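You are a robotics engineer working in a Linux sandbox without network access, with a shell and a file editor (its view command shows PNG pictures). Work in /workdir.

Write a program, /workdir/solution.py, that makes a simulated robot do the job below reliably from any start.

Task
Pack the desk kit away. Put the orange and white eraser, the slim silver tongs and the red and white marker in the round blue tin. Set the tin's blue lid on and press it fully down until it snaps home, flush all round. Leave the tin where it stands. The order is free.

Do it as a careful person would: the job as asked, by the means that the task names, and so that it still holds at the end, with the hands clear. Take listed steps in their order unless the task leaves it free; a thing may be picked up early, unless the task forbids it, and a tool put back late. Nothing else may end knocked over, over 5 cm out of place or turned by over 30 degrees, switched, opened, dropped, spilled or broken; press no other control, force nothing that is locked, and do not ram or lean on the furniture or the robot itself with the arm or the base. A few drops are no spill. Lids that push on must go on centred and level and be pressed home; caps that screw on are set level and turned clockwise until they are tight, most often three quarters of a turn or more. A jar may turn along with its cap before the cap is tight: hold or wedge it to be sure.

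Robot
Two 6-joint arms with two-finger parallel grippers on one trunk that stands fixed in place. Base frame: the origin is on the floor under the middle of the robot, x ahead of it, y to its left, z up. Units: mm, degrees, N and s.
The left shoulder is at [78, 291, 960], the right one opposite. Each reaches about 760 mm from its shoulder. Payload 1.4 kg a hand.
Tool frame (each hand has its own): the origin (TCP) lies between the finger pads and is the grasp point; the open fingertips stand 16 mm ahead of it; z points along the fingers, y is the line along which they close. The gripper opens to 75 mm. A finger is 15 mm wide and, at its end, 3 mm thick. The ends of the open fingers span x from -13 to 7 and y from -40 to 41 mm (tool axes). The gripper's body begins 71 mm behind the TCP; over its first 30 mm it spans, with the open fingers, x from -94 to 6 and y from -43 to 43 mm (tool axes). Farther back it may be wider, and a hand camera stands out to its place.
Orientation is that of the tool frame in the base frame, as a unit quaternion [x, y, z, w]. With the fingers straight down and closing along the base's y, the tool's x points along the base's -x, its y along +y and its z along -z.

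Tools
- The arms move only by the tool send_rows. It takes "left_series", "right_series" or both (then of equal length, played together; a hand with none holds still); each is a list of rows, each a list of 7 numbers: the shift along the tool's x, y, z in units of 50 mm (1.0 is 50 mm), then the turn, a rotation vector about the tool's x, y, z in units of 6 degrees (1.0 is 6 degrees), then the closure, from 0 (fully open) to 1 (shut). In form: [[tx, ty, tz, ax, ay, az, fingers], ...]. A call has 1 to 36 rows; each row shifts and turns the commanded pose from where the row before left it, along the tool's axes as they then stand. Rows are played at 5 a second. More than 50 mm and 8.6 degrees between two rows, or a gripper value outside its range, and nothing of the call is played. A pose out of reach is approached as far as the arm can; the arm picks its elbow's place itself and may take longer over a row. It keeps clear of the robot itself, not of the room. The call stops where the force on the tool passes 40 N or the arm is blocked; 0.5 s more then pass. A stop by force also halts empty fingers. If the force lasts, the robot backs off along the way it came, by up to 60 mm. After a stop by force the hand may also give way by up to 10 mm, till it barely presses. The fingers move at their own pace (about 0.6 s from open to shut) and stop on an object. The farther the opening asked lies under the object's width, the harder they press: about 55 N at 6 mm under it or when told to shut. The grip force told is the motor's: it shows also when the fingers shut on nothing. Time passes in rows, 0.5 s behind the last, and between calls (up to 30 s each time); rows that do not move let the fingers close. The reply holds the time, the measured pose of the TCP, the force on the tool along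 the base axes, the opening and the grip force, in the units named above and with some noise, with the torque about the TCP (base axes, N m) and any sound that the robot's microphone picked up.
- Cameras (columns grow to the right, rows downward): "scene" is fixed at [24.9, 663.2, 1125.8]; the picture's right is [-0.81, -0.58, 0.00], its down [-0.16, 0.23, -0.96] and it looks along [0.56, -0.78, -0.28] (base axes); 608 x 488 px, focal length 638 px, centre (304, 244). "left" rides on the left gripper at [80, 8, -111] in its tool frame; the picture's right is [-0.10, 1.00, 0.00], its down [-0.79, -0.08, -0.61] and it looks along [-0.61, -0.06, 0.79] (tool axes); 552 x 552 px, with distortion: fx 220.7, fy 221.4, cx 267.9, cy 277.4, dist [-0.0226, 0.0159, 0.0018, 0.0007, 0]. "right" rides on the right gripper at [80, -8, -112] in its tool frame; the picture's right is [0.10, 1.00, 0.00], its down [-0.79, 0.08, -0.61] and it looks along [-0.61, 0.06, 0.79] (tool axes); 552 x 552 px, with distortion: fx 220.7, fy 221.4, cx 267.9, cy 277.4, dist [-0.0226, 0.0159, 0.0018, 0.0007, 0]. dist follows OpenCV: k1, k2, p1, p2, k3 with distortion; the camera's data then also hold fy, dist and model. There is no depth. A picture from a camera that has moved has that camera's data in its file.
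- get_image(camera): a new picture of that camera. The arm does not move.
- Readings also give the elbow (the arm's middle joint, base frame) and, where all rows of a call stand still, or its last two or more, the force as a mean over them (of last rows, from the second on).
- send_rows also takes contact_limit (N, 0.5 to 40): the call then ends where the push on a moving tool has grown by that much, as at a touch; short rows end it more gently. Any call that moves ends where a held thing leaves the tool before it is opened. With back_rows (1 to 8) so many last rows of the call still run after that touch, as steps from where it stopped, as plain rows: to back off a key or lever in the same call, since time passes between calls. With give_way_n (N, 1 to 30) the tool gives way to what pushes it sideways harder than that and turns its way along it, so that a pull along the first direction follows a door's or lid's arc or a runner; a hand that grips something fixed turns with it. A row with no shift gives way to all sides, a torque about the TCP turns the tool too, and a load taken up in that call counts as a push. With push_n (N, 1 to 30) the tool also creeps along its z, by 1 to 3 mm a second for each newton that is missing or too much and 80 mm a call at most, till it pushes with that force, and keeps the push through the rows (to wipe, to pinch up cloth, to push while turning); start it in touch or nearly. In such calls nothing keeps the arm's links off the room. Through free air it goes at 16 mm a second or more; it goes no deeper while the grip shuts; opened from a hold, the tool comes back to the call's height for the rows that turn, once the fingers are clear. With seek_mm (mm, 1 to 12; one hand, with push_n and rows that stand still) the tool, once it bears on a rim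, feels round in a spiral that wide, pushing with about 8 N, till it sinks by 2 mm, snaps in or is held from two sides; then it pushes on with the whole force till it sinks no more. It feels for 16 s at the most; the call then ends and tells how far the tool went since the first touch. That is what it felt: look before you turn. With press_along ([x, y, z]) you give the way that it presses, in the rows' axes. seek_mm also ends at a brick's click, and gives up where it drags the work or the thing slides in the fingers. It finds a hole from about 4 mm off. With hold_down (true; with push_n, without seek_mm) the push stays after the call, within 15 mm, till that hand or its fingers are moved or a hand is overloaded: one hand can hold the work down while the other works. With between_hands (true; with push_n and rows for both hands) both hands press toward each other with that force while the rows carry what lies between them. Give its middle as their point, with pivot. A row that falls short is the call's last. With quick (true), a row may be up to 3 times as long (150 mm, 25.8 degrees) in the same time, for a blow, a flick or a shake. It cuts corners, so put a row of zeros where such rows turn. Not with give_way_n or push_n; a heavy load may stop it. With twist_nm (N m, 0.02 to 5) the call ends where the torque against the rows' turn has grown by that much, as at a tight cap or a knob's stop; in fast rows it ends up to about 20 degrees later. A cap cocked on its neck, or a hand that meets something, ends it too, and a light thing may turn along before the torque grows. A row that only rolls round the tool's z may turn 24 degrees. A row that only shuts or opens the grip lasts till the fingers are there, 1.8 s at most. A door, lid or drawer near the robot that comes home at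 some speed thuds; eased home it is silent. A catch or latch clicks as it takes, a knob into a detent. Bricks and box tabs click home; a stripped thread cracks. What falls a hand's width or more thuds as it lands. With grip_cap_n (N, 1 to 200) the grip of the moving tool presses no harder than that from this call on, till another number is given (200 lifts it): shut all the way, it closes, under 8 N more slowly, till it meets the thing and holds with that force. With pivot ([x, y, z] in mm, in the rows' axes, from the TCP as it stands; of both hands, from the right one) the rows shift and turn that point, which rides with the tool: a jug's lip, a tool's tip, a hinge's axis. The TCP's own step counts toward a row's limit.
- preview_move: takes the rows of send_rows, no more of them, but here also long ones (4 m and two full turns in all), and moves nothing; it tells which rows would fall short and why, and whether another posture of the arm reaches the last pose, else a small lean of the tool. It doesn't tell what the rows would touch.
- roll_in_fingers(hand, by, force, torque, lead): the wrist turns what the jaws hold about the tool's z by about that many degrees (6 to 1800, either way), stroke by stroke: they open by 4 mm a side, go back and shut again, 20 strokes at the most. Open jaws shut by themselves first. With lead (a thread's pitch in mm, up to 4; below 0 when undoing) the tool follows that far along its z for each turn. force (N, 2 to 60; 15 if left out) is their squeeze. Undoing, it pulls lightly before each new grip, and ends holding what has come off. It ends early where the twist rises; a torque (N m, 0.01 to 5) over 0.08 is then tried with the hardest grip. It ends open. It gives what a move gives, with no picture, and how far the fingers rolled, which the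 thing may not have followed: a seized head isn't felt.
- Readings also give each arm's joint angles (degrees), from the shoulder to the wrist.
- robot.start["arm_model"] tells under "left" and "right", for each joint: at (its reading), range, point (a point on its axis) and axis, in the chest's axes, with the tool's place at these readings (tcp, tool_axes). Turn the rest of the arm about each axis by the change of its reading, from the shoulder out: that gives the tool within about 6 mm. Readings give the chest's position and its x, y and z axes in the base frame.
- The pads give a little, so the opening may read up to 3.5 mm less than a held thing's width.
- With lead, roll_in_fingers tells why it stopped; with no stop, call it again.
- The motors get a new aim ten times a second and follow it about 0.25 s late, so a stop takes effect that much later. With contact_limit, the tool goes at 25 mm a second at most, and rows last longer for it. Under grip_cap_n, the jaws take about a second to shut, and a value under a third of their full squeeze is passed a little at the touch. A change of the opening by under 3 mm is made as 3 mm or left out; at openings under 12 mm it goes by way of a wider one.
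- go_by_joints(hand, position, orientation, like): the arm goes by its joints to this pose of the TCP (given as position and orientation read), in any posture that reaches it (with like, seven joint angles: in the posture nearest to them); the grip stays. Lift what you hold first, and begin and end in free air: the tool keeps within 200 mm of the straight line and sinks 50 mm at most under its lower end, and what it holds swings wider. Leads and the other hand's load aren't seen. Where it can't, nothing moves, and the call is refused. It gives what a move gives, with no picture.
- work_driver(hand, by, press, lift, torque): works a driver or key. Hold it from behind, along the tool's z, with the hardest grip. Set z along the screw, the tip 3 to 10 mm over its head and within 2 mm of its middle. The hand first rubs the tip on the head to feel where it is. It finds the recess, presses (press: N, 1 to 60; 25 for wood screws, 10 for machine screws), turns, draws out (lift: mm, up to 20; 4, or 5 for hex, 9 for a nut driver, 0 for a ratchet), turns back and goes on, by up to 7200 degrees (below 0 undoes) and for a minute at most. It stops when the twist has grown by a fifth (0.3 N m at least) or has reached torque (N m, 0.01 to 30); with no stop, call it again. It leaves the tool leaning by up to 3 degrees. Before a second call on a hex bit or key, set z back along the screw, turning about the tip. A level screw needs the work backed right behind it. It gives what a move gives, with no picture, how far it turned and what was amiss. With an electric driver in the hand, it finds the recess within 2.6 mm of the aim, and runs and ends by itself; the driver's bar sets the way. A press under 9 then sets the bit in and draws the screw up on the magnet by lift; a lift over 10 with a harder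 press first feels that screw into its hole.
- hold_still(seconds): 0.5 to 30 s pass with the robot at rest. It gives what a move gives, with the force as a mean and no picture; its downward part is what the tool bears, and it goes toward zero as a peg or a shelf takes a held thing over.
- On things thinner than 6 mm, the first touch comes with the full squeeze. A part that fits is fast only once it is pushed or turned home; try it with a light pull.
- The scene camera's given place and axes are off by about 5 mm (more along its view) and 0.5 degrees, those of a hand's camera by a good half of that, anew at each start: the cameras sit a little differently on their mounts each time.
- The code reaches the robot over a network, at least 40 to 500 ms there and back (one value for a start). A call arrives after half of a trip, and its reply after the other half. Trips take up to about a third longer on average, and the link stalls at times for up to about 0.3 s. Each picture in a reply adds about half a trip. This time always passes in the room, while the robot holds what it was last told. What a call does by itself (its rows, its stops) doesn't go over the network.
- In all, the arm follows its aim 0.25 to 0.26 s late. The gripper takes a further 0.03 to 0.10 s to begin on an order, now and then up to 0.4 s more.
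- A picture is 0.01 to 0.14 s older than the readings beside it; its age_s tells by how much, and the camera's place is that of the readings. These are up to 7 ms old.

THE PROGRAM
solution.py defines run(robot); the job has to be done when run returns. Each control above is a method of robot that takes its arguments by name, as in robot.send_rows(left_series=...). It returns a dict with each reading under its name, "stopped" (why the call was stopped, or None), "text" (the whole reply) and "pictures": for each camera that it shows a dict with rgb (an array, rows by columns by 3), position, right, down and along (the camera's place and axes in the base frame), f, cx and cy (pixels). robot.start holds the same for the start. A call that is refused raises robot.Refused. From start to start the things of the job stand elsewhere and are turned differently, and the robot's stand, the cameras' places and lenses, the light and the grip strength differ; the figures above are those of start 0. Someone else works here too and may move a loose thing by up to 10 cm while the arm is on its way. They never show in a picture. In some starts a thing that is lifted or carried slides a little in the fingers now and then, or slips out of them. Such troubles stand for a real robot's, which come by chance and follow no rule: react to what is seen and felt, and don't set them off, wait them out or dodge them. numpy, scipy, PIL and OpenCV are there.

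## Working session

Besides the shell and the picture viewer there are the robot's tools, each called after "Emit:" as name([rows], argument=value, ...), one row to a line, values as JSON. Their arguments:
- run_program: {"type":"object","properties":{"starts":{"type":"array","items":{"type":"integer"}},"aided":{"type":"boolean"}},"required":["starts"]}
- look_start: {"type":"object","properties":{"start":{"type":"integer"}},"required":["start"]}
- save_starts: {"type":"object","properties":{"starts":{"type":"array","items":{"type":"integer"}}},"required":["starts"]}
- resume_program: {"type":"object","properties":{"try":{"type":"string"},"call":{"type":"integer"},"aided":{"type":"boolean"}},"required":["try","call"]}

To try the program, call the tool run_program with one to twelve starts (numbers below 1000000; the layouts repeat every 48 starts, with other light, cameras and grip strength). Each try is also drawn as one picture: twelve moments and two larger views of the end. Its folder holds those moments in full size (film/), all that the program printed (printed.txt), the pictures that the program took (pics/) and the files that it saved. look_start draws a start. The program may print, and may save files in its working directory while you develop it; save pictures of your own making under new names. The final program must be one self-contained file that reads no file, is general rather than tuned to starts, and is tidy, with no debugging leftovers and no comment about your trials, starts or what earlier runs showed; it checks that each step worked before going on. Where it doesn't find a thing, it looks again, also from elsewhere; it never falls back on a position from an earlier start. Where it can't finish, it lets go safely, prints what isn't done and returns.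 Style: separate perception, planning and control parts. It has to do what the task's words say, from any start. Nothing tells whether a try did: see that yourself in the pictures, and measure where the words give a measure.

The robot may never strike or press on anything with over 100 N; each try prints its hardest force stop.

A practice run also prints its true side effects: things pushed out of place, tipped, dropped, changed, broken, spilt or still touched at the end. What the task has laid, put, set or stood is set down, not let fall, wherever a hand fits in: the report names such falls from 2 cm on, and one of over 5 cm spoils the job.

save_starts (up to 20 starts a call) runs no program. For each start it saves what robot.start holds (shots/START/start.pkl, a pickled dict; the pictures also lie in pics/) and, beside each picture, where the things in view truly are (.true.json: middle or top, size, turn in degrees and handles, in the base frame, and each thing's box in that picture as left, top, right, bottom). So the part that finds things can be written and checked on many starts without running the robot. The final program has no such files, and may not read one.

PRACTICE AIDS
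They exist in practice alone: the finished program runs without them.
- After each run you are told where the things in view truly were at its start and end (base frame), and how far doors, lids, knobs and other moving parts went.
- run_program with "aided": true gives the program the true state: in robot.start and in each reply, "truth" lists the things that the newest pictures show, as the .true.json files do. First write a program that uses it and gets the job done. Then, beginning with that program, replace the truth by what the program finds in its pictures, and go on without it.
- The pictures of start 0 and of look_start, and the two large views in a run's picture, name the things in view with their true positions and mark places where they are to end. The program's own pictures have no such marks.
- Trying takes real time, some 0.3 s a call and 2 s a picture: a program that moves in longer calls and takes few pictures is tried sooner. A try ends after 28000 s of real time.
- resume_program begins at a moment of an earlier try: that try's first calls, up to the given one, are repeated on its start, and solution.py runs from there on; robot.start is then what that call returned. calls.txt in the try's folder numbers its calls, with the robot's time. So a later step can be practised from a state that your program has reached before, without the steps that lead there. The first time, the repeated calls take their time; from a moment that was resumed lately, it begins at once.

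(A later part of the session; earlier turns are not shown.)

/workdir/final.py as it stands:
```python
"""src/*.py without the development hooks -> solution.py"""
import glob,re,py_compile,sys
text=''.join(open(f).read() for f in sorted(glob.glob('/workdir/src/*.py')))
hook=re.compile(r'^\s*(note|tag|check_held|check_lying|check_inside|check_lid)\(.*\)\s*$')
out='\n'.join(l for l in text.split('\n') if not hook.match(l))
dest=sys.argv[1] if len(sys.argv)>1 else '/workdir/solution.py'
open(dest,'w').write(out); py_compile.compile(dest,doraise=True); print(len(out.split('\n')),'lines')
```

```bash
cd /workdir && python3 final.py /workdir/final_v2.py && sed -n 1,520p final_v2.py
```

```text
1991 lines
"""Packs the eraser, the tongs and the marker into the blue tin and presses its lid home.

Units are mm, degrees, N and s. Poses are 4 x 4 matrices in the base frame.
The file has five parts: geometry, perception, planning, control and the job itself.
"""
import copy
from contextlib import suppress
from dataclasses import dataclass, replace
from functools import lru_cache

import cv2
import numpy as np
from scipy.ndimage import map_coordinates
from scipy.optimize import least_squares, minimize
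from scipy.spatial.transform import Rotation

# ======================================================================================
# Geometry: frames, cameras and the arm
# ======================================================================================

UP = np.array([0., 0., 1.])
TIN_RADIUS, TIN_HEIGHT = 98., 85.
RIM_RADIUS = 97.8                       # of the bright line along the tin's top edge
LID_RADIUS = 101.
CAMERA_IN_TOOL = np.array([80., 0., -111.])


def norm(v):
    return np.linalg.norm(v, axis=-1)


def unit(v):
    return np.asarray(v, float) / norm(v)[..., None]


def dot(a, b):
    return np.sum(a * b, axis=-1)


def in_batches(function, rows, size):
    """The function's values for all rows, worked out a few at a time to spare memory."""
    return np.concatenate([function(rows[first:first + size]) for first in range(0, len(rows), size)])


def heading(degrees):
    """The level unit vector at this angle from the base's x."""
    a = np.radians(degrees)
    return np.stack([np.cos(a), np.sin(a), np.zeros_like(a)], -1)


def bearing(v):
    return np.degrees(np.arctan2(v[..., 1], v[..., 0]))


def turn(rotation_vector):
    return Rotation.from_rotvec(np.radians(rotation_vector)).as_matrix()


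def frame(axes=np.eye(3), origin=(0., 0., 0.)):
    axes, origin = np.asarray(axes, float), np.asarray(origin, float)
    pose = np.zeros(np.broadcast_shapes(axes.shape[:-2], origin.shape[:-1]) + (4, 4))
    pose[..., :3, :3], pose[..., :3, 3], pose[..., 3, 3] = axes, origin, 1
    return pose


def inverse(pose):
    axes = np.swapaxes(pose[..., :3, :3], -1, -2)
    return frame(axes, -(axes @ pose[..., :3, 3:])[..., 0])


def carry(pose, points):
    """Points given in a frame (or in each of many), as seen from outside it."""
    return points @ np.swapaxes(pose[..., :3, :3], -1, -2) + pose[..., None, :3, 3]


def shifted(pose, by):
    return frame(pose[..., :3, :3], pose[..., :3, 3] + by)


def difference(a, b):
    """The shift and the turn that lead from pose a to pose b, in a's axes."""
    step = inverse(a) @ b
    return step[:3, 3], np.degrees(Rotation.from_matrix(step[:3, :3]).as_rotvec())


def line(a, b, step=8.):
    """Poses along the straight way from a to b, without a."""
    shift, rotation = difference(a, b)
    count = int(max(norm(shift) / step, norm(rotation) / 4)) + 1
    t = np.arange(1, count + 1)[:, None] / count
    return a @ frame(turn(t * rotation), t * shift)


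def hand_axes(azimuth, tilt, spin=0.):
    """Tool axes with the fingers leaning from straight down toward `azimuth` by `tilt`."""
    azimuth, tilt, spin = np.broadcast_arrays(azimuth, tilt, spin)
    lean = turn(heading(azimuth - 90.) * tilt[..., None])
    return lean @ turn(UP * (azimuth + spin)[..., None]) @ np.diag([-1., 1., -1.])


def circle(centre, radius, count):
    return centre + radius * heading(np.arange(count) * 360. / count)


class Camera:
    """A picture together with the lens and the pose that it was taken from."""

    def __init__(self, picture):
        self.rgb = np.asarray(picture['rgb'])
        axes = np.array([picture['right'], picture['down'], picture['along']]).T
        self.pose = frame(Rotation.from_matrix(axes).as_matrix(), picture['position'])
        self.focal = np.array([picture['f'], picture.get('fy', picture['f'])], float)
        self.middle = np.array([picture['cx'], picture['cy']], float) - .5
        self.dist = np.array(picture.get('dist', np.zeros(5)), float)
        self.levels = None

    @property
    def place(self):
        return self.pose[:3, 3]

    def at(self, pose):
        other = copy.copy(self)
        other.pose = pose
        return other

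    def nudged(self, change):
        """The same picture from a pose shifted by change[:3] and turned by change[3:]."""
        return self.at(frame(turn(change[3:]) @ self.pose[:3, :3], self.place + change[:3]))

    def project(self, points):
        local = (points - self.place) @ self.pose[:3, :3]
        depth = np.maximum(local[..., 2], 1e-3)
        x, y = local[..., 0] / depth, local[..., 1] / depth
        r2 = x * x + y * y
        k1, k2, p1, p2, k3 = self.dist
        k = 1 + r2 * (k1 + r2 * (k2 + r2 * k3))
        bent = np.stack([x * k + 2 * p1 * x * y + p2 * (r2 + 2 * x * x),
                         y * k + 2 * p2 * x * y + p1 * (r2 + 2 * y * y)], -1)
        return np.where(r2[..., None] < 4, bent * self.focal + self.middle, -1e3)

    def rays(self, pixels):
        flat = ((np.asarray(pixels, float) - self.middle) / self.focal).reshape(-1, 1, 2)
        flat = cv2.undistortPoints(flat, np.eye(3), self.dist).reshape(-1, 2)
        return unit(np.c_[flat, np.ones(len(flat))] @ self.pose[:3, :3].T)

    def on_level(self, pixels, height):
        rays = self.rays(pixels)
        return self.place + rays * ((height - self.place[2]) / rays[:, 2])[:, None]

    def inside(self, pixels, border=1):
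        size = np.array(self.rgb.shape[1::-1])
        return np.all((pixels >= border) & (pixels <= size - 1 - border), axis=-1)

    def pick(self, image, points, outside=0.):
        """The image's values at the pixels nearest to where these points show."""
        pixels = self.project(points)
        seen = self.inside(pixels, 0)
        at = np.rint(pixels * seen[..., None]).astype(int)
        return np.where(seen, image[at[..., 1], at[..., 0]], outside)

    def sample(self, pixels):
        """The log colour levels at these pixels; NaN where the picture shows nothing of the room."""
        at = np.moveaxis(pixels, -1, 0)[::-1]
        return np.stack([map_coordinates(level, at, order=1, cval=np.nan) for level in self.levels], -1)


class Arm:
    """One arm's kinematics, and what lies between its readings and its true pose."""

    OFFSET, UPPER, FORE, WRIST, HAND, SIDE = 20., 264., 252.2, 74., 166.3, 44.
    STRAIGHT = 13.8                     # the elbow's reading with the arm stretched
    PLAY = np.array([.08, .05, 0., 0., 0., 0.])     # how far each link trails its motor
    STIFFNESS = np.array([80., 80., 80., 10., 10., 10.])    # N m per radian
    # The usual size of each error and its spread: the six joint zeros, shift and lean of the
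    # shoulder, shift and turn of the camera on its mount, and its lens's distortion.
    USUAL = np.r_[0, 0, -.4, .6, 0, 0, 0, 0, 0, .45, -.2, -1.2, 0, -.3, 0, .2, 0, -.004]
    SPREAD = np.r_[.5, .3, .5, 2.5, 2.5, 3, 14, 9, 4, .25, .2, .7, .5, .5, .2, .2, .2, .0025]

    def __init__(self, start, side):
        model = start['arm_model'][side]
        self.sign = 1. if side == 'left' else -1.
        self.limits = np.array(model['range'], float)[[0, 1, 3, 4, 5, 6]]
        self.base = np.array(start['chest position']) + [60., 300. * self.sign, 0.]
        self.errors = self.USUAL
        self.mount_shift = np.zeros(3)
        self.berth = 0.                 # how much wider of the robot's body it has turned out to need

    def links(self, q):
        """Shoulder, elbow, both wrist joints and the tool's pose at these joint angles."""
        q = np.asarray(q, float)
        out, left = heading(-self.sign * q[..., 0]), heading(90 - self.sign * q[..., 0])

        def lean(degrees):
            a = np.radians(degrees)[..., None]
            return np.sin(a) * out + np.cos(a) * UP

        pitch = q[..., 1] + q[..., 2] + q[..., 3]
        shoulder = self.base + self.OFFSET * out
        elbow = shoulder + self.UPPER * lean(q[..., 1])
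        wrist = elbow + self.FORE * lean(q[..., 1] + q[..., 2] - self.STRAIGHT)
        knuckle = wrist + self.WRIST * lean(pitch)
        swing = np.radians(self.sign * (q[..., 4] - 90))[..., None]
        roll = np.radians(-self.sign * q[..., 5])[..., None]
        z = np.cos(swing) * lean(pitch) + np.sin(swing) * left
        x = np.cos(roll) * lean(pitch + 90) + np.sin(roll) * np.cross(z, lean(pitch + 90))
        tool = frame(np.stack([x, np.cross(z, x), z], -1), knuckle + self.HAND * z + self.SIDE * x)
        return shoulder, elbow, wrist, knuckle, tool

    def tool(self, q):
        return self.links(q)[-1]

    def joints(self, pose):
        """Joint angles for a tool pose; the arm is stretched where that is out of reach."""
        x, y, z, tcp = np.moveaxis(pose[..., :3, :], -1, 0)
        knuckle = tcp - self.HAND * z - self.SIDE * x - self.base
        azimuth = bearing(knuckle)
        out, left = heading(azimuth), heading(azimuth + 90)
        dip = np.arctan2(-z[..., 2], dot(z, out))
        far = dot(knuckle, out) - self.OFFSET - self.WRIST * np.cos(dip)
        high = knuckle[..., 2] + self.WRIST * np.sin(dip)
        a, b = self.UPPER, self.FORE
        bend = np.arccos(np.clip((far ** 2 + high ** 2 - a * a - b * b) / (2 * a * b), -1, 1))
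        q2 = np.degrees(np.arctan2(far, high) - np.arctan2(b * np.sin(bend), a + b * np.cos(bend)))
        q3 = np.degrees(bend) + self.STRAIGHT
        normal = -np.sin(dip)[..., None] * out - np.cos(dip)[..., None] * UP
        swing = np.degrees(np.arcsin(np.clip(dot(z, left), -1, 1)))
        roll = np.degrees(np.arctan2(dot(normal, y), dot(normal, x)))
        return np.stack([-self.sign * azimuth, q2, q3, np.degrees(dip) + 90 - q2 - q3,
                         90 + self.sign * swing, self.sign * roll], -1)

    def _slip(self, q, play, errors):
        """How far each link truly stands from its motor's reading."""
        shoulder, elbow, wrist, _, tool = self.links(q)
        hand = carry(tool, np.array([[-40., 0., -90.]]))[..., 0, :]
        out = heading(-self.sign * q[..., 0])
        slip = errors[:6] - self.PLAY * play + np.zeros_like(q)
        slip[..., 1] += .00031 * dot(out, 1.2 * elbow + wrist + .8 * hand - 3 * shoulder)     # sag
        slip[..., 3] += .0038 * dot(out, hand - wrist)
        return slip

    def _stand(self, errors):
        lean = turn([self.sign * errors[9], errors[10], 0.])
        return frame(lean, self.base + errors[6:9] - lean @ self.base)

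    def true_tool(self, q, play=0., errors=None):
        """Where the tool truly is when the motors read q; `play` is each joint's last direction."""
        errors = self.errors if errors is None else errors
        return self._stand(errors) @ self.tool(q + self._slip(q, play, errors))

    def true_camera(self, camera, q, play, mount, errors=None):
        errors = self.errors if errors is None else errors
        seat = frame(turn(errors[14:17]) @ mount[:3, :3], mount[:3, 3] + self.mount_shift + errors[11:14])
        camera = camera.at(self.true_tool(q, play, errors) @ seat)
        camera.dist = camera.dist + [errors[17], 0, 0, 0, 0]
        return camera

    def readings_for(self, pose, play=0.):
        """What the motors have to read for the tool to be truly at this pose."""
        q = self.joints(inverse(self._stand(self.errors)) @ pose)
        return q - self._slip(q, play, self.errors)

    def reaches(self, pose, bend=16.):
        """Whether the pose can be taken with the elbow still bent by so much."""
        q = self.readings_for(pose)
        within = np.all((q > self.limits[:, 0] + 4) & (q < self.limits[:, 1] - 4), axis=-1)
        return within & (q[..., 2] > self.STRAIGHT + bend)

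    def yielding(self, q):
        """How far each joint gives under one newton that pulls the tool down."""
        sinking = self.tool(q)[2, 3] - self.tool(q + .01 * np.eye(6))[:, 2, 3]
        return np.degrees(sinking / np.radians(.01) / 1000 / self.STIFFNESS)

    def azimuth(self, point):
        return bearing(point - self.base)


# ======================================================================================
# Perception
# ======================================================================================

def develop(picture):
    """A Camera with the colour cast taken out. A hand's camera has the grey gripper to go by."""
    camera = Camera(picture)
    rgb = camera.rgb.astype(np.float32)
    sample = rgb[380:, 215:325] if 'dist' in picture else rgb
    sample = cv2.blur(sample, (5, 5))[::3, ::3].reshape(-1, 3)
    usable = (sample.max(1) < 245) & (sample.min(1) > 12)
    if usable.sum() > 50:
        tints = sample[usable] / sample[usable].mean(1, keepdims=True)
        coolness = tints[:, 2] - tints[:, 0]
        low, high = np.percentile(coolness, (55, 85))
        rgb = rgb / tints[(coolness >= low) & (coolness <= high)].mean(0)
    camera.rgb = rgb
    camera.levels = np.log(cv2.GaussianBlur(rgb, (0, 0), .8) + 12).transpose(2, 0, 1).copy()
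    return camera


def blank_hand(camera, mount, opening):
    """Blanks what a hand's picture shows of the hand itself, and its corners, where the lens is not true."""
    points = hand_points(opening)
    fingers = points[:, 2] > -70
    wrist = grid([-94., 6.], [-45., 45.], [-71., -125.])
    rows, columns = np.indices(camera.rgb.shape[:2])
    blank = (np.hypot(columns - camera.middle[0], rows - camera.middle[1]) > 1.4 * camera.focal[0]).astype(np.uint8)
    for part in (points[fingers & (points[:, 1] > 0)], points[fingers & (points[:, 1] < 0)], wrist):
        pixels = camera.at(mount).project(part)
        cv2.fillConvexPoly(blank, cv2.convexHull(pixels[pixels[:, 0] > -1e3].astype(np.int32)), 1)
    camera.levels[:, cv2.dilate(blank, np.ones((7, 7), np.uint8)) > 0] = np.nan


def blueness(rgb):
    """0 to 1: how clearly each pixel has the blue of the tin and its lid."""
    smooth = cv2.GaussianBlur(rgb, (0, 0), .7)
    red, blue = smooth[..., 0], smooth[..., 2]
    return np.clip(((blue - red) / (blue + red + 20) - .15) / .12, 0, 1)


def log_grey(rgb):
    return np.log(cv2.GaussianBlur(rgb.mean(2), (0, 0), .6) + 10)


def thin_lines(rgb):
    """0 to 1: nearness to a thin bright line."""
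    grey = log_grey(rgb)
    ridge = grey - cv2.morphologyEx(grey, cv2.MORPH_OPEN, np.ones((5, 5), np.uint8))
    return cv2.GaussianBlur(cv2.dilate(np.clip(ridge / .2, 0, 1), np.ones((3, 3), np.uint8)), (0, 0), 1.5)


def colour_edges(rgb):
    levels = np.log(cv2.GaussianBlur(rgb, (0, 0), .6) + 10)
    return np.sqrt((cv2.Sobel(levels, -1, 1, 0) ** 2 + cv2.Sobel(levels, -1, 0, 1) ** 2).mean(2))


def grid(*axes):
    return np.stack(np.meshgrid(*axes, indexing='ij'), -1).reshape(-1, len(axes))


def span(half, step):
    return step * np.arange(-round(half / step), round(half / step) + 1)


def search_tin(camera):
    """Roughly the middle of the open tin's rim, from one picture; None if nothing is blue."""
    blue, lines = blueness(camera.rgb), thin_lines(camera.rgb)

    def score(rims, slack):
        """How well blue fills a tin's outline at each of these places, to within `slack` of that outline."""
        toward = bearing(camera.place - rims)[:, None]
        wide = np.degrees(np.arccos(np.clip(TIN_RADIUS / norm((camera.place - rims)[:, :2]), 0, 1)))[:, None]
        front = heading(toward + wide * np.linspace(-.85, .85, 13))
        sides = heading(toward + wide * np.array([-1., 1.]))
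        around = heading(toward + np.arange(0., 360., 15.))

        def mean(image, ways, radius, *depths):
            return np.mean([camera.pick(image, rims[:, None] + radius * ways - d * UP).mean(1) for d in depths], 0)

        wall = (mean(blue, front, TIN_RADIUS, slack, 20, 40, 65, TIN_HEIGHT - slack)
                + .5 * mean(blue, sides, TIN_RADIUS - slack, *range(10, 80, 10)))
        beside = (mean(blue, sides, TIN_RADIUS + slack, *range(10, 80, 10))
                  + mean(blue, front, TIN_RADIUS + .7 * slack, TIN_HEIGHT + slack))
        mouth = mean(blue, around, 82, 0) + mean(blue, front, TIN_RADIUS - slack / 2, -slack / 2)
        return wall - .5 * beside - .6 * mouth + .4 * mean(lines, around, RIM_RADIUS, 0)

    rims = grid(np.arange(200., 900., 14), np.arange(-600., 600., 14), np.arange(700., 925., 14))
    rims = rims[camera.pick(blue, rims - 45 * UP) + camera.pick(blue, rims - 70 * UP) > 0]
    if not len(rims):
        return None
    best = rims[np.argsort(-score(rims, 7.))[:6]]
    for slack, depth, steps in ((5., 0., span(15, 5.)), (3., 120., span(4, 2.)), (2., 40., span(3, 1.5))):
        on_rays = best[:, None] + unit(best - camera.place)[:, None] * span(depth, 4 * slack)[:, None]
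        rims = (on_rays.reshape(-1, 1, 3) + grid(steps, steps, steps)).reshape(-1, 3)
        best = rims[np.argsort(-score(rims, slack))[:2]]
    return best[0]


def ring_misfit(camera, pixels, centre, radius):
    """How many pixels these picture points lie off a level circle."""
    out = camera.on_level(pixels, centre[2]) - centre
    out = unit(out)
    nearest = camera.project(centre + radius * out)
    along = unit(camera.project(centre + radius * out + np.cross(UP, out)) - nearest + 1e-9)
    gap = pixels - nearest
    return gap[:, 0] * along[:, 1] - gap[:, 1] * along[:, 0]


def crossing_profiles(camera, image, ring, half):
    """The image's profiles across a closed curve: the pixels, the values and which are in view."""
    curve = camera.project(ring)
    along = unit(np.roll(curve, -1, 0) - np.roll(curve, 1, 0) + 1e-9)
    pixels = curve[:, None] + along[:, None, ::-1] * [1, -1] * span(half, .5)[:, None]
    values = map_coordinates(image, [pixels[..., 1], pixels[..., 0]], order=1, mode='nearest')
    return pixels, values, camera.inside(pixels, 3)


def strongest_peaks(pixels, response, least, keep):
    """The places of each profile's highest peaks, to a fraction of a pixel."""
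    before, here, after = response[:, :-2], response[:, 1:-1], response[:, 2:]
    height = np.where((here > before) & (here >= after) & (here > least), here, 0)
    rows = np.repeat(np.arange(len(height)), keep)
    columns = np.argsort(-height, axis=1)[:, :keep].ravel()
    found = height[rows, columns] > 0
    at = rows[found], columns[found]
    part = .5 * (before[at] - after[at]) / (before[at] - 2 * here[at] + after[at])
    return pixels[:, 1:-1][at] + part[:, None] * (pixels[:, 2:][at] - pixels[:, 1:-1][at])


def aim_at_rim(camera, rim, doubt):
    """The turn (up to `doubt` degrees) and advance of the camera that bring the tin where it shows."""
    blue, lines = blueness(camera.rgb), thin_lines(camera.rgb)
    wall = np.vstack([circle(rim - depth * UP, TIN_RADIUS, 40) for depth in (8, 25, 50, 75)])
    wall = wall[dot((wall - rim)[:, :2], (camera.place - wall)[:, :2]) > 0]
    points = np.vstack([circle(rim, RIM_RADIUS, 90), circle(rim, 90., 40), wall]) - camera.place
    view = unit(rim - camera.place)
    side = unit(np.cross(view, [.01, 0., 1.]))
    turns = grid(span(doubt, .5), span(doubt, .5)) @ np.array([side, np.cross(view, side)])
    best = -np.inf, None
    for advance in span(2.5 * doubt, 7.):
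        seen = (points - advance * view) @ turn(turns) + camera.place
        colour = camera.pick(blue, seen[:, 90:])
        scores = (camera.pick(lines, seen[:, :90]).mean(1) - .7 * colour[:, :40].mean(1)
                  + .7 * colour[:, 40:].sum(1) / max(len(wall), 40))
        if scores.max() > best[0]:
            best = scores.max(), np.r_[advance * view, turns[scores.argmax()]]
    return best[1]


def trace_rim(camera, rim, doubt):
    """The pixels of the rim's bright line and the camera that fits them, or None if too few show."""
    grey, change = log_grey(camera.rgb), aim_at_rim(camera, rim, doubt)
    for half, slack in ((10, 2.), (7, 1.), (4, .5)):
        pixels, values, seen = crossing_profiles(camera.nudged(change), grey, circle(rim, RIM_RADIUS, 240), half + 2.5)
        ridge = np.minimum(values[:, 5:-5] - values[:, :-10], values[:, 5:-5] - values[:, 10:]) * seen[:, 5:-5]
        found = strongest_peaks(pixels[:, 5:-5], ridge, .05, 2)
        if len(found) < 60:
            return None
        change = least_squares(
            lambda c: np.r_[ring_misfit(camera.nudged(c), found, rim, RIM_RADIUS), c * [.03, .03, .03, .1, .1, 1]],
            change, loss='cauchy', f_scale=slack).x
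    fitted = camera.nudged(change)
    found = found[np.abs(ring_misfit(fitted, found, rim, RIM_RADIUS)) < .8]
    sectors = np.unique(bearing(fitted.on_level(found, rim[2]) - rim) // 15) if len(found) else []
    return (found, fitted) if len(found) >= 110 and len(sectors) >= 16 else None


def rim_in(camera, rim):
    """Where a camera whose pose is known shows the rim now; None if too little of it shows."""
    traced = trace_rim(camera, rim, 12.)
    if traced:
        shift = least_squares(lambda s: ring_misfit(camera, traced[0], rim + [*s, 0], RIM_RADIUS), np.zeros(2)).x
        return rim + [*shift, 0]
    return None


def mount_shift(views):
    """How far a hand's camera sits from its given place, by where the open fingers show."""
    edges = np.sqrt(np.median([colour_edges(view.camera.rgb) for view in views], 0))
    strokes = [((5, 42.2, 12), (5, 45.3, -7), 12), ((5, 47.4, -13), (5, 60.8, -45), 18),
               ((5, 62.7, -53), (5, 62.7, -58), 4), ((-10, 37.6, 12), (-40, 39.8, -18), 12),
               ((5, 40.7, 18), (5, 40.7, 18), 3)]
    outline = np.vstack([np.linspace(*stroke) for stroke in strokes])
    outline = np.vstack([outline, outline * [1, -1, 1]])
    camera = views[0].camera.at(views[0].mount)
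    shifts = grid(span(12, 1.), span(7, 1.), span(12, 1.))
    rough, fine = (cv2.GaussianBlur(edges, (0, 0), blur) for blur in (1.2, .6))
    first = shifts[in_batches(lambda some: camera.pick(rough, outline - some[:, None]).mean(1), shifts, 500).argmax()]
    return minimize(lambda shift: -map_coordinates(fine, camera.project(outline - shift).T[::-1], order=1).mean(),
                    first, method='Nelder-Mead',
                    options=dict(initial_simplex=first + .7 * np.eye(4, 3), xatol=.02, fatol=1e-5)).x


@dataclass
class View:
    """A hand's picture with the state of the arm that took it."""
    camera: Camera
    arm: Arm
    q: np.ndarray
    play: np.ndarray
    mount: np.ndarray

    def placed(self, errors=None):
        return self.arm.true_camera(self.camera, self.q, self.play, self.mount, errors)


def calibrate(arm, sightings, rim, doubt):
    """Fits the arm's errors, and the rim's place within `doubt`, to pairs of a view and its rim pixels.

    Returns that place and each pair's misfit.
    """
    def unpack(scaled):
        return rim + doubt * scaled[:3], RIM_RADIUS + .45 * scaled[3], arm.USUAL + arm.SPREAD * scaled[4:]

    def misfits(scaled):
        centre, radius, errors = unpack(scaled)
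        return [ring_misfit(view.placed(errors), pixels[::3], centre, radius) for view, pixels in sightings]

    def residuals(scaled):
        return np.concatenate([scaled] + [m / np.sqrt(len(m)) / .12 for m in misfits(scaled)])

    first = np.r_[np.zeros(4), (arm.errors - arm.USUAL) / arm.SPREAD]
    scaled = least_squares(residuals, first, method='lm', xtol=1e-4, ftol=1e-4).x
    centre, _, arm.errors = unpack(scaled)
    return centre, np.array([np.sqrt(np.mean(m ** 2)) for m in misfits(scaled)])


def ramp(value, low, high):
    return np.clip((value - low) / (high - low), 0, 1)


def seen_mean(values, unseen=0.):
    """The mean along the last axis of the values that are not NaN."""
    count = np.isfinite(values).sum(-1)
    return np.where(count > 0, np.nansum(values, -1) / np.maximum(count, 1), unseen)


def redness(levels):
    red, green, blue = np.moveaxis(levels, -1, 0)
    return ramp(red - green - 1.2 * np.abs(green - blue), .1, .45)


def orangeness(levels):
```

Emit:
run_program(starts=[571,572,573,574,575,576,577,578,579,580,581,582], aided=true)

```text
start 571: the program ran to its end; ended at 400 s after 219 calls; force stops 0; side effects: none; picture: runs/044_start571/film.png
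truly, at the start (base frame, mm): eraser middle [373.0, -30.0, 731.0], turned -141.0 degrees; stamp tin middle [544.0, 50.0, 767.0], turned 180.0 degrees; stamp tongs middle [432.0, 237.0, 726.0], turned 7.0 degrees; marker pen middle [514.0, 261.0, 734.0], turned 120.0 degrees; lid middle [494.0, -190.0, 742.0], turned 180.0 degrees; stamp tongs leg middle [433.0, 227.0, 731.0], turned to -0.0 degrees (shut 0.0, open 4.0); hole punch lever middle [564.0, 60.0, 787.0], turned to -0.0 degrees (shut 0.0, open 16.0); hole punch middle [564.0, 50.0, 748.0], turned 180.0 degrees
truly, at the end (base frame, mm): stamp tin middle [544.0, 50.0, 767.0], turned 180.0 degrees; lid middle [545.0, 50.0, 814.0], turned -158.0 degrees
truly, parts that move: stamp tongs leg turns from 0 (shut) to 4 (open) degrees: -0 at the start, -0 to 1.6 on the way, -0 at the end; hole punch lever turns from 0 (shut) to 16 (open) degrees: -0 at the start, -0 to -0 on the way, -0 at the end
undone []

start 572: the program ran to its end; ended at 504 s after 288 calls; force stops 0; side effects: stamp tongs was let fall 4 cm into its place; picture: runs/044_start572/film.png
truly, at the start (base frame, mm): eraser middle [421.0, -11.0, 731.0], turned 128.0 degrees; stamp tin middle [570.0, 15.0, 767.0], turned 180.0 degrees; stamp tongs middle [498.0, 158.0, 726.0], turned 82.0 degrees; marker pen middle [698.0, 169.0, 734.0], turned 170.0 degrees; lid middle [520.0, -225.0, 742.0], turned -180.0 degrees; stamp tongs leg middle [508.0, 156.0, 731.0], turned to -0.0 degrees (shut 0.0, open 4.0); hole punch lever middle [590.0, 25.0, 787.0], turned to -0.0 degrees (shut 0.0, open 16.0); hole punch middle [590.0, 15.0, 748.0], turned 180.0 degrees
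truly, at the end (base frame, mm): stamp tin middle [570.0, 15.0, 767.0], turned 180.0 degrees; lid middle [570.0, 15.0, 814.0], turned -158.0 degrees
truly, parts that move: stamp tongs leg turns from 0 (shut) to 4 (open) degrees: -0 at the start, -0 to -0 on the way, 0 at the end; hole punch lever turns from 0 (shut) to 16 (open) degrees: -0 at the start, -0 to -0 on the way, -0 at the end
tongs: it does not show in the tin
marker: it slipped out of the fingers
lid: it slipped out of the fingers
undone []

start 573: the program ran to its end; ended at 369 s after 218 calls; force stops 0; side effects: none; picture: runs/044_start573/film.png
truly, at the start (base frame, mm): eraser middle [440.0, -51.0, 731.0], turned 79.0 degrees; stamp tin middle [570.0, -78.0, 767.0], turned 180.0 degrees; stamp tongs middle [542.0, 73.0, 726.0], turned -100.0 degrees; marker pen middle [625.0, 168.0, 734.0], turned 164.0 degrees; lid middle [520.0, -318.0, 742.0], turned 180.0 degrees; hole punch lever middle [590.0, -68.0, 787.0], turned to -0.0 degrees (shut 0.0, open 16.0); stamp tongs leg middle [532.0, 75.0, 731.0], turned to -0.0 degrees (shut 0.0, open 4.0); hole punch middle [590.0, -78.0, 748.0], turned 180.0 degrees
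truly, at the end (base frame, mm): eraser middle [585.0, -147.0, 735.0], turned 2.0 degrees; stamp tin middle [570.0, -78.0, 767.0], turned 180.0 degrees; stamp tongs middle [559.0, -121.0, 768.0], turned -99.0 degrees; marker pen middle [572.0, -117.0, 780.0], turned 177.0 degrees; lid middle [570.0, -78.0, 814.0], turned -154.0 degrees; stamp tongs leg middle [549.0, -120.0, 773.0], turned to 0.4 degrees (shut 0.0, open 4.0)
truly, parts that move: hole punch lever turns from 0 (shut) to 16 (open) degrees: -0 at the start, -0 to -0 on the way, -0 at the end; stamp tongs leg turns from 0 (shut) to 4 (open) degrees: -0 at the start, -0 to 4 on the way, 0.4 at the end
undone []

start 574: the program ran to its end; ended at 455 s after 254 calls; force stops 0; side effects: none; picture: runs/044_start574/film.png
truly, at the start (base frame, mm): eraser middle [424.0, -50.0, 731.0], turned -161.0 degrees; stamp tin middle [570.0, 39.0, 767.0], turned 180.0 degrees; stamp tongs middle [436.0, 217.0, 726.0], turned -31.0 degrees; marker pen middle [707.0, 267.0, 734.0], turned 170.0 degrees; lid middle [520.0, -201.0, 742.0], turned -180.0 degrees; stamp tongs leg middle [431.0, 208.0, 731.0], turned to -0.0 degrees (shut 0.0, open 4.0); hole punch lever middle [590.0, 49.0, 787.0], turned to -0.0 degrees (shut 0.0, open 16.0); hole punch middle [590.0, 39.0, 748.0], turned 180.0 degrees
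truly, at the end (base frame, mm): stamp tin middle [570.0, 39.0, 767.0], turned -180.0 degrees; lid middle [570.0, 39.0, 813.0], turned -158.0 degrees
truly, parts that move: stamp tongs leg turns from 0 (shut) to 4 (open) degrees: -0 at the start, -0 to 3.1 on the way, 0.6 at the end; hole punch lever turns from 0 (shut) to 16 (open) degrees: -0 at the start, -0 to -0 on the way, -0 at the end
lid: it slipped out of the fingers
undone []

start 575: the program ran to its end; ended at 468 s after 235 calls; force stops 0; side effects: none; picture: runs/044_start575/film.png
truly, at the start (base frame, mm): eraser middle [476.0, 28.0, 731.0], turned -1.0 degrees; stamp tin middle [676.0, 0.0, 767.0], turned 180.0 degrees; stamp tongs middle [559.0, 83.0, 726.0], turned 0.0 degrees; marker pen middle [729.0, 196.0, 734.0], turned -113.0 degrees; lid middle [626.0, -240.0, 742.0], turned 180.0 degrees; stamp tongs leg middle [559.0, 73.0, 731.0], turned to -0.0 degrees (shut 0.0, open 4.0)
truly, at the end (base frame, mm): stamp tin middle [676.0, 0.0, 767.0], turned 180.0 degrees; lid middle [676.0, 0.0, 813.0], turned -160.0 degrees
truly, parts that move: stamp tongs leg turns from 0 (shut) to 4 (open) degrees: -0 at the start, -0 to 1.8 on the way, -0 at the end; hole punch lever turns from 0 (shut) to 16 (open) degrees: -0 at the start, -0 to -0 on the way, -0 at the end
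undone []

start 576: the program ran to its end; ended at 558 s after 307 calls; force stops 0; side effects: none; picture: runs/044_start576/film.png
truly, at the start (base frame, mm): eraser middle [448.0, -50.0, 731.0], turned 104.0 degrees; stamp tin middle [605.0, -50.0, 767.0], turned 180.0 degrees; stamp tongs middle [445.0, 165.0, 726.0], turned 86.0 degrees; marker pen middle [590.0, 200.0, 734.0], turned -67.0 degrees; lid middle [555.0, -290.0, 742.0], turned 180.0 degrees; stamp tongs leg middle [455.0, 164.0, 731.0], turned to -0.0 degrees (shut 0.0, open 4.0); hole punch lever middle [625.0, -40.0, 787.0], turned to -0.0 degrees (shut 0.0, open 16.0); hole punch middle [625.0, -50.0, 748.0], turned 180.0 degrees
truly, at the end (base frame, mm): eraser middle [621.0, -124.0, 735.0], turned -170.0 degrees; stamp tin middle [605.0, -50.0, 767.0], turned 180.0 degrees; marker pen middle [604.0, -107.0, 755.0], turned -2.0 degrees; lid middle [606.0, -50.0, 814.0], turned -156.0 degrees
truly, parts that move: stamp tongs leg turns from 0 (shut) to 4 (open) degrees: -0 at the start, -0 to 0.9 on the way, -0 at the end; hole punch lever turns from 0 (shut) to 16 (open) degrees: -0 at the start, -0 to -0 on the way, -0 at the end
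tongs: it slipped out of the fingers
lid: it slipped out of the fingers
lid: it slipped out of the fingers
undone []

start 577: the program ran to its end; ended at 431 s after 264 calls; force stops 0; side effects: none; picture: runs/044_start577/film.png
truly, at the start (base frame, mm): eraser middle [436.0, -134.0, 731.0], turned -95.0 degrees; stamp tin middle [570.0, -87.0, 767.0], turned 180.0 degrees; stamp tongs middle [433.0, 49.0, 726.0], turned -16.0 degrees; marker pen middle [628.0, 227.0, 734.0], turned -8.0 degrees; lid middle [520.0, -327.0, 742.0], turned 180.0 degrees; stamp tongs leg middle [430.0, 39.0, 731.0], turned to -0.0 degrees (shut 0.0, open 4.0); hole punch lever middle [590.0, -77.0, 787.0], turned to -0.0 degrees (shut 0.0, open 16.0); hole punch middle [590.0, -87.0, 748.0], turned 180.0 degrees
truly, at the end (base frame, mm): eraser middle [575.0, -156.0, 735.0], turned -6.0 degrees; stamp tin middle [570.0, -87.0, 767.0], turned 180.0 degrees; stamp tongs middle [569.0, -140.0, 745.0], turned 81.0 degrees; marker pen middle [563.0, -146.0, 757.0], turned -8.0 degrees; lid middle [570.0, -87.0, 814.0], turned -153.0 degrees; stamp tongs leg middle [579.0, -144.0, 748.0], turned to 0.5 degrees (shut 0.0, open 4.0)
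truly, parts that move: stamp tongs leg turns from 0 (shut) to 4 (open) degrees: -0 at the start, -0 to 1.9 on the way, 0.5 at the end; hole punch lever turns from 0 (shut) to 16 (open) degrees: -0 at the start, -0 to -0 on the way, -0 at the end
undone []

start 578: the program ran to its end; ended at 448 s after 241 calls; force stops 0; side effects: none; picture: runs/044_start578/film.png
truly, at the start (base frame, mm): eraser middle [428.0, -22.0, 731.0], turned 123.0 degrees; stamp tin middle [570.0, 25.0, 767.0], turned 180.0 degrees; stamp tongs middle [474.0, 175.0, 726.0], turned 69.0 degrees; marker pen middle [652.0, 208.0, 734.0], turned 8.0 degrees; lid middle [520.0, -215.0, 742.0], turned 180.0 degrees; stamp tongs leg middle [484.0, 171.0, 731.0], turned to -0.0 degrees (shut 0.0, open 4.0); hole punch lever middle [590.0, 35.0, 787.0], turned to -0.0 degrees (shut 0.0, open 16.0); hole punch middle [590.0, 25.0, 748.0], turned 180.0 degrees
truly, at the end (base frame, mm): stamp tin middle [570.0, 25.0, 767.0], turned 180.0 degrees; lid middle [570.0, 25.0, 814.0], turned -158.0 degrees
truly, parts that move: stamp tongs leg turns from 0 (shut) to 4 (open) degrees: -0 at the start, -0 to 3.7 on the way, -0 at the end; hole punch lever turns from 0 (shut) to 16 (open) degrees: -0 at the start, -0 to -0 on the way, -0 at the end
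undone []

start 579: the program ran to its end; ended at 530 s after 258 calls; force stops 0; side effects: none; picture: runs/044_start579/film.png
truly, at the start (base frame, mm): eraser middle [471.0, -76.0, 731.0], turned 83.0 degrees; stamp tin middle [620.0, -90.0, 767.0], turned 180.0 degrees; stamp tongs middle [601.0, 61.0, 726.0], turned -111.0 degrees; marker pen middle [645.0, 186.0, 734.0], turned -47.0 degrees; lid middle [570.0, -330.0, 742.0], turned 180.0 degrees; hole punch lever middle [640.0, -80.0, 787.0], turned to -0.0 degrees (shut 0.0, open 16.0); stamp tongs leg middle [591.0, 64.0, 731.0], turned to -0.0 degrees (shut 0.0, open 4.0); hole punch middle [640.0, -90.0, 748.0], turned 180.0 degrees
truly, at the end (base frame, mm): eraser middle [629.0, -155.0, 735.0], turned 2.0 degrees; stamp tin middle [620.0, -90.0, 767.0], turned 180.0 degrees; stamp tongs middle [605.0, -134.0, 768.0], turned -103.0 degrees; marker pen middle [614.0, -131.0, 781.0], turned -6.0 degrees; lid middle [620.0, -90.0, 814.0], turned -155.0 degrees; stamp tongs leg middle [595.0, -132.0, 773.0], turned to 0.4 degrees (shut 0.0, open 4.0)
truly, parts that move: hole punch lever turns from 0 (shut) to 16 (open) degrees: -0 at the start, -0 to -0 on the way, -0 at the end; stamp tongs leg turns from 0 (shut) to 4 (open) degrees: -0 at the start, -0 to 4 on the way, 0.4 at the end
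undone []

start 580: the program ran to its end; ended at 446 s after 251 calls; force stops 0; side effects: none; picture: runs/044_start580/film.png
truly, at the start (base frame, mm): eraser middle [423.0, -54.0, 731.0], turned -41.0 degrees; stamp tin middle [570.0, 15.0, 767.0], turned 180.0 degrees; stamp tongs middle [490.0, 180.0, 726.0], turned 42.0 degrees; marker pen middle [675.0, 179.0, 734.0], turned -157.0 degrees; lid middle [520.0, -225.0, 742.0], turned 180.0 degrees; stamp tongs leg middle [497.0, 172.0, 731.0], turned to -0.0 degrees (shut 0.0, open 4.0); hole punch lever middle [590.0, 25.0, 787.0], turned to -0.0 degrees (shut 0.0, open 16.0); hole punch middle [590.0, 15.0, 748.0], turned 180.0 degrees
truly, at the end (base frame, mm): stamp tin middle [570.0, 15.0, 767.0], turned 180.0 degrees; lid middle [570.0, 15.0, 814.0], turned -158.0 degrees
truly, parts that move: stamp tongs leg turns from 0 (shut) to 4 (open) degrees: -0 at the start, -0 to 0.5 on the way, 0.4 at the end; hole punch lever turns from 0 (shut) to 16 (open) degrees: -0 at the start, -0 to -0 on the way, -0 at the end
marker: it slipped out of the fingers
undone []

start 581: the program ran to its end; ended at 466 s after 237 calls; force stops 0; side effects: none; picture: runs/044_start581/film.png
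truly, at the start (base frame, mm): eraser middle [287.0, 308.0, 731.0], turned -30.0 degrees; stamp tin middle [392.0, 414.0, 767.0], turned -135.0 degrees; stamp tongs middle [190.0, 465.0, 726.0], turned 45.0 degrees; marker pen middle [333.0, 644.0, 734.0], turned 17.0 degrees; lid middle [527.0, 209.0, 742.0], turned -135.0 degrees; hole punch lever middle [399.0, 435.0, 787.0], turned to -0.0 degrees (shut 0.0, open 16.0); stamp tongs leg middle [197.0, 458.0, 731.0], turned to -0.0 degrees (shut 0.0, open 4.0); hole punch middle [407.0, 428.0, 748.0], turned -135.0 degrees
truly, at the end (base frame, mm): stamp tin middle [392.0, 414.0, 767.0], turned -135.0 degrees; lid middle [393.0, 414.0, 814.0], turned -106.0 degrees
truly, parts that move: hole punch lever turns from 0 (shut) to 16 (open) degrees: -0 at the start, -0 to -0 on the way, -0 at the end; stamp tongs leg turns from 0 (shut) to 4 (open) degrees: -0 at the start, -0 to 4 on the way, -0 at the end
undone []

start 582: the program ran to its end; ended at 523 s after 231 calls; force stops 0; side effects: none; picture: runs/044_start582/film.png
truly, at the start (base frame, mm): eraser middle [420.0, 37.0, 731.0], turned -140.0 degrees; stamp tin middle [532.0, -62.0, 767.0], turned 135.0 degrees; stamp tongs middle [627.0, 53.0, 726.0], turned 64.0 degrees; marker pen middle [642.0, 110.0, 734.0], turned 131.0 degrees; lid middle [327.0, -197.0, 742.0], turned 135.0 degrees; hole punch lever middle [553.0, -69.0, 787.0], turned to -0.0 degrees (shut 0.0, open 16.0); hole punch middle [546.0, -76.0, 748.0], turned 135.0 degrees; rubber stamp middle [532.0, -345.0, 764.0], turned 135.0 degrees; stamp tongs leg middle [636.0, 49.0, 731.0], turned to -0.0 degrees (shut 0.0, open 4.0)
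truly, at the end (base frame, mm): eraser middle [475.0, -113.0, 740.0], turned 133.0 degrees; stamp tin middle [532.0, -62.0, 767.0], turned 135.0 degrees; stamp tongs middle [522.0, -104.0, 768.0], turned 45.0 degrees; marker pen middle [488.0, -100.0, 750.0], turned 129.0 degrees; lid middle [532.0, -62.0, 813.0], turned 131.0 degrees; rubber stamp middle [532.0, -345.0, 764.0], turned 135.0 degrees; stamp tongs leg middle [530.0, -111.0, 773.0], turned to -0.0 degrees (shut 0.0, open 4.0); hole punch lever middle [555.0, -68.0, 787.0], turned to -0.0 degrees (shut 0.0, open 16.0); hole punch middle [547.0, -76.0, 748.0], turned 135.0 degrees
truly, parts that move: hole punch lever turns from 0 (shut) to 16 (open) degrees: -0 at the start, -0 to -0 on the way, -0 at the end; stamp tongs leg turns from 0 (shut) to 4 (open) degrees: -0 at the start, -0 to 4 on the way, -0 at the end
undone []
```

```bash
cd /workdir && cat runs/044_start572/log.txt | cut -c1-220 | head -120
```

```text
[0 #0] aim right [0. 0. 0. 0. 0. 0.]
[4 #2] aim right [-0.5  0.8 -0.8  0.3 -0.2 -0.6]
[4 #2] aim left [0. 0. 0. 0. 0. 0.]
[7 #4] aim left [-0.1  1.6 -3.7  2.3  0.  -0.3]
[7 #5]   fit [0] [0.24]
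[7 #5] aim left [-0.   0.1 -0.2  0.1 -0.1  0. ]
[12 #7] aim left [ 0.1 -2.4  5.3 -3.  -0.2  0.3]
[12 #8]   fit [0, 1] [0.25, 0.26]
[12 #8] aim left [ 0.1  0.  -0.   0.1  0.   0. ]
[15 #10] aim left [-0.2  0.2 -0.4 -0.2  0.4 -0.4]
[15 #11]   fit [0, 1, 2] [0.25, 0.26, 0.22]
[15 #11] aim left [-0.3  0.2 -0.5 -0.1  0.3 -0.4]
[20 #13] aim left [-0.1 -0.   0.2 -0.   0.1  0. ]
[20 #14]   fit [0, 1, 2, 3] [0.24, 0.27, 0.24, 0.34]
[20 #14] aim left [-0.1 -0.   0.1  0.  -0.1  0. ]
[23 #16] aim left [-0.1  0.3 -0.2 -0.3  0.5  0.2]
[23 #17]   fit [0, 1, 2, 3, 4] [0.27, 0.28, 0.27, 0.37, 0.34]
[23 #17] aim left [-0.   0.5 -0.5 -0.1  0.4  0.3]
[26 #19] aim left [-0.2  0.5 -0.6  0.1  0.3 -0. ]
[26 #20]   fit [0, 1, 2, 3, 4, 5] [0.28, 0.31, 0.35, 0.48, 0.26, 0.42]
[26 #20] aim left [-0.3  0.6 -0.8  0.1  0.  -0.1]
[29 #22] aim left [-0.5  1.  -2.   0.9  0.3 -0.5]
[29 #23]   fit [0, 1, 2, 3, 4, 5, 6] [0.29, 0.31, 0.34, 0.48, 0.27, 0.41, 0.25]
[29 #23] aim left [-0.1 -0.2  0.4 -0.4 -0.2 -0.1]
[33 #25] aim left [ 0.4 -0.5  1.1 -1.2 -0.3  0.6]
[33 #26]   fit [0, 1, 2, 3, 4, 5, 6, 7] [0.29, 0.32, 0.33, 0.47, 0.27, 0.44, 0.25, 0.2]
[33 #26]   fit [0, 1, 2, 3, 4, 5, 6, 7] [0.27, 0.31, 0.32, 0.42, 0.27, 0.38, 0.26, 0.21]
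[33 #26]   fit [0, 1, 2, 3, 4, 5, 6, 7] [0.26, 0.28, 0.31, 0.41, 0.29, 0.35, 0.28, 0.21]
[33 #26] cal left [566.9  14.  813. ] [ 1.8 -1.   3.4]
[33 #26] aim left [ 0.4 -0.3  0.9 -1.1 -0.4  0.6]
[39 #28] aim left [ 0.1 -1.   1.3 -0.6 -0.3  0.1]
[39 #29] aim left [ 0.1 -0.8  1.1 -0.4 -0.4  0.1]
[42 #31] aim left [ 0.6 -1.1  2.  -1.2 -0.   0.9]
[42 #32] aim left [-0.1  0.1 -0.1  0.1 -0.2 -0. ]
[45 #34] aim left [-0.3 -0.2  0.5 -0.4 -0.3 -0.6]
[45 #35] aim left [-0.3  0.1  0.1 -0.1 -0.4 -0.6]
[50 #37] aim left [-1.2  1.1 -0.4 -0.1 -0.6 -1.2]
[50 #37] aim right [-0.5  0.8 -0.8  0.3 -0.2 -0.6]
[55 #39] aim right [-0.  -0.7  1.  -0.8  0.1  0. ]
[55 #40]   fit [0] [0.24]
[55 #40] aim right [-0.1 -0.4  0.5 -0.5  0.1 -0.1]
[60 #42] aim right [-0.1 -0.7  1.1 -0.6  0.3  0.3]
[60 #43]   fit [0, 1] [0.24, 0.23]
[60 #43] aim right [-0.1 -0.3  0.5 -0.1  0.3  0.3]
[63 #45] aim right [ 0.2  0.   0.2 -0.1 -0.   0.1]
[63 #46]   fit [0, 1, 2] [0.23, 0.27, 0.2]
[63 #46] aim right [0.2 0.2 0.  0.2 0.1 0. ]
[68 #48] aim right [-0.1 -0.8  1.2 -0.6  0.1  0. ]
[68 #49]   fit [0, 1, 2, 3] [0.23, 0.26, 0.2, 0.2]
[68 #49] aim right [-0.1 -0.4  0.3  0.1  0.1  0. ]
[70 #51] aim right [-0.  -0.2  0.4 -0.3 -0.2 -0.3]
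[70 #52]   fit [0, 1, 2, 3, 4] [0.24, 0.26, 0.19, 0.21, 0.23]
[70 #52] aim right [-0.   0.  -0.   0.  -0.1 -0.4]
[73 #54] aim right [-0.1  0.2  0.2 -0.  -0.  -0.3]
[73 #55]   fit [0, 1, 2, 3, 4, 5] [0.26, 0.29, 0.29, 0.29, 0.46, 0.49]
[73 #55] aim right [-0.1  0.6 -0.5  0.4  0.1 -0.4]
[77 #57] aim right [-0.1  0.7 -1.1  0.8 -0.1 -0.4]
[77 #58]   fit [0, 1, 2, 3, 4, 5, 6] [0.26, 0.31, 0.31, 0.27, 0.47, 0.5, 0.23]
[77 #58] aim right [-0.1  1.1 -1.7  1.  -0.1 -0.4]
[81 #60] aim right [-0.4  1.4 -0.7  0.1  0.  -0.2]
[81 #61]   fit [0, 1, 2, 3, 4, 5, 6, 7] [0.27, 0.32, 0.56, 0.34, 0.56, 0.45, 0.28, 0.63]
[81 #61]   fit [0, 1, 2, 3, 4, 5, 6, 7] [0.28, 0.32, 0.57, 0.32, 0.56, 0.41, 0.29, 0.64]
[81 #61]   fit [0, 1, 2, 3, 4, 5, 6, 7] [0.28, 0.3, 0.57, 0.31, 0.56, 0.44, 0.29, 0.65]
[81 #61] cal right [566.9  14.  813. ] [0.  0.3 0.8]
[81 #61] aim right [-0.4  1.7 -1.3  0.5  0.1 -0.2]
[86 #63] aim right [ 0.1 -0.2 -0.1  0.2  0.   0.2]
[86 #64] aim right [ 0.1  0.2 -0.9  0.6  0.1  0.2]
[90 #66] aim right [ 0.3 -1.2  0.8 -0.3  0.2  0.2]
[90 #67] found eraser 0.93
[90 #67] found tongs 0.81
[90 #67] found marker 0.83
[90 #67] aim right [ 0.3 -0.9  0.2  0.1  0.3  0.2]
[104 #69] aim right [-0.4 -0.1  0.5  0.1  0.  -0.5]
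[104 #69] aim left [-1.2  1.1 -0.4 -0.1 -0.6 -1.2]
[109 #71] aim left [-0.1 -0.   0.2 -0.  -0.2 -0.4]
[109 #72] aim left [-0.1  0.   0.2  0.1 -0.3 -0.4]
[114 #74] aim left [-0.3 -0.6  0.4 -0.1 -0.7 -0.3]
[114 #75] tin [-0.4 -1.6  0. ] [0.7 0.9 0. ]
[114 #75] plan right 3.22 Grasp(crosswise=False, lean=array([-25.]), along=array([18.9]), roll=array([-2.6]), skew=array([-0.7]), side=array([-0.5]), margin=array([13.8]))
[114 #75] plan left 3.78 Grasp(crosswise=False, lean=array([43.]), along=array([-16.1]), roll=array([-6.1]), skew=array([-2.4]), side=array([0.8]), margin=array([13.4]))
[114 #75] aim left [-0.3 -0.5  0.2  0.  -0.8 -0.3]
[146 #77] aim left [-0.5  1.4 -0.6 -0.2 -0.4 -1. ]
[147 #78] aim right [-0.4 -0.   0.2  0.1  0.  -0.5]
[153 #80] aim right [-0.1 -0.3  0.4 -0.6  0.2 -0.2]
[153 #81] recheck 0.77 (np.float64(0.8), array([-0.3,  1.6]), np.float64(0.2)) (np.float64(0.8), array([-0.3,  1.6]), np.float64(0.1))
[153 #81]    truth hover: true-prior [ 0.3 -1.6] true-seen [-1.2 -0.9]
[158 #83] down [ 0.4 -1.3  3.7]
[160 #85] shut 21.1 [-0.1 -1.   4.9]
[164 #88]    truth held eraser true-model(out,left,up) [ 2.4 -1.9  4.6] tilt 0 model tilt 0.49 z [771.0, 783.0]
[164 #88] release 2.24 air 0.0 [-52.2 -29.3 -53.1]
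[164 #88] aim right [-0.  -0.5  0.2 -0.3  0.  -0.2]
[171 #90] aim right [-0.   0.5  0.6 -0.9 -0.2 -0.1]
[177 #93] lower -6.0 [ 0.2  0.1 -1.9]
[178 #94] lower 2.0 [-0.   0.1 -1.9]
[180 #95] lower 10.0 [ 0.3 -0.5 -9.7]
[180 #96]    truth set eraser true-model(out,left,up) [0.3 0.2 0.3] tilt 54 model tilt 50.87 z [729.0, 786.0]
[187 #100] aim right [-0.1 -1.   1.5 -0.8 -0.4  0.1]
[192 #102] aim right [-0.9  0.6 -0.1  0.3 -0.3 -0.6]
[192 #102] aim left [-0.5  1.4 -0.6 -0.2 -0.4 -1. ]
[198 #104] aim left [-0.2  0.1 -0.8  0.8 -0.4 -0.4]
[198 #105] aim left [-0.1  0.2 -1.   0.9 -0.5 -0.3]
[203 #107] aim left [-0.2 -0.   0.2 -0.4 -0.5 -0.1]
[203 #108] tin [-0.1 -0.9  0. ] [0.5 0.9 0. ]
[203 #108]    areas 0.0 418.5
[203 #108]    seen in tin True
[203 #108]    inside eraser [-58.8 -30.5 -55. ] yaw 30.0 tilt 46 [729.0, 782.0] (seen)
[203 #108] plan left 0.47 Grasp(crosswise=False, lean=array([38.6]), along=array([9.6]), roll=array([0.3]), skew=array([-0.3]), side=array([0.9]), margin=array([11.7]))
[212 #109] aim left [-0.2  0.   0.1 -0.3 -0.4 -0.4]
[216 #111] aim left [-0.4  0.3 -0.6 -0.1 -0.6 -0.7]
[216 #112] recheck 0.77 (np.float64(0.79), array([-0.1,  1.4]), np.float64(0.2)) (np.float64(0.78), array([-0.1,  1.4]), np.float64(0.3))
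[216 #112]    truth hover: true-prior [0.8 0. ] true-seen [0.5 1.3]
[222 #115] down [-0.5  0.9  2.8]
[225 #117] shut 7.0 [-0.8  1.1  2.6]
[228 #120]    truth held tongs true-model(out,left,up) [-1.2 -1.1  2.5] tilt 0 model tilt 0.86 z [775.0, 778.0]
[228 #120] release 0.16 air 0.0 [  5.4 -37.2 -33.4]
[228 #120] aim left [-0.1  0.4 -0.3  0.1 -0.3  0.1]
[234 #122] aim left [ 0.2 -0.5  1.5 -1.4 -0.1  0.1]
[238 #124] lower -6.0 [-0.4 -1.1 -4.1]
[240 #125] lower 2.0 [-2.3  1.5 -5.4]
[241 #126] lower 10.0 [-4.3  2.3 -8.7]
```

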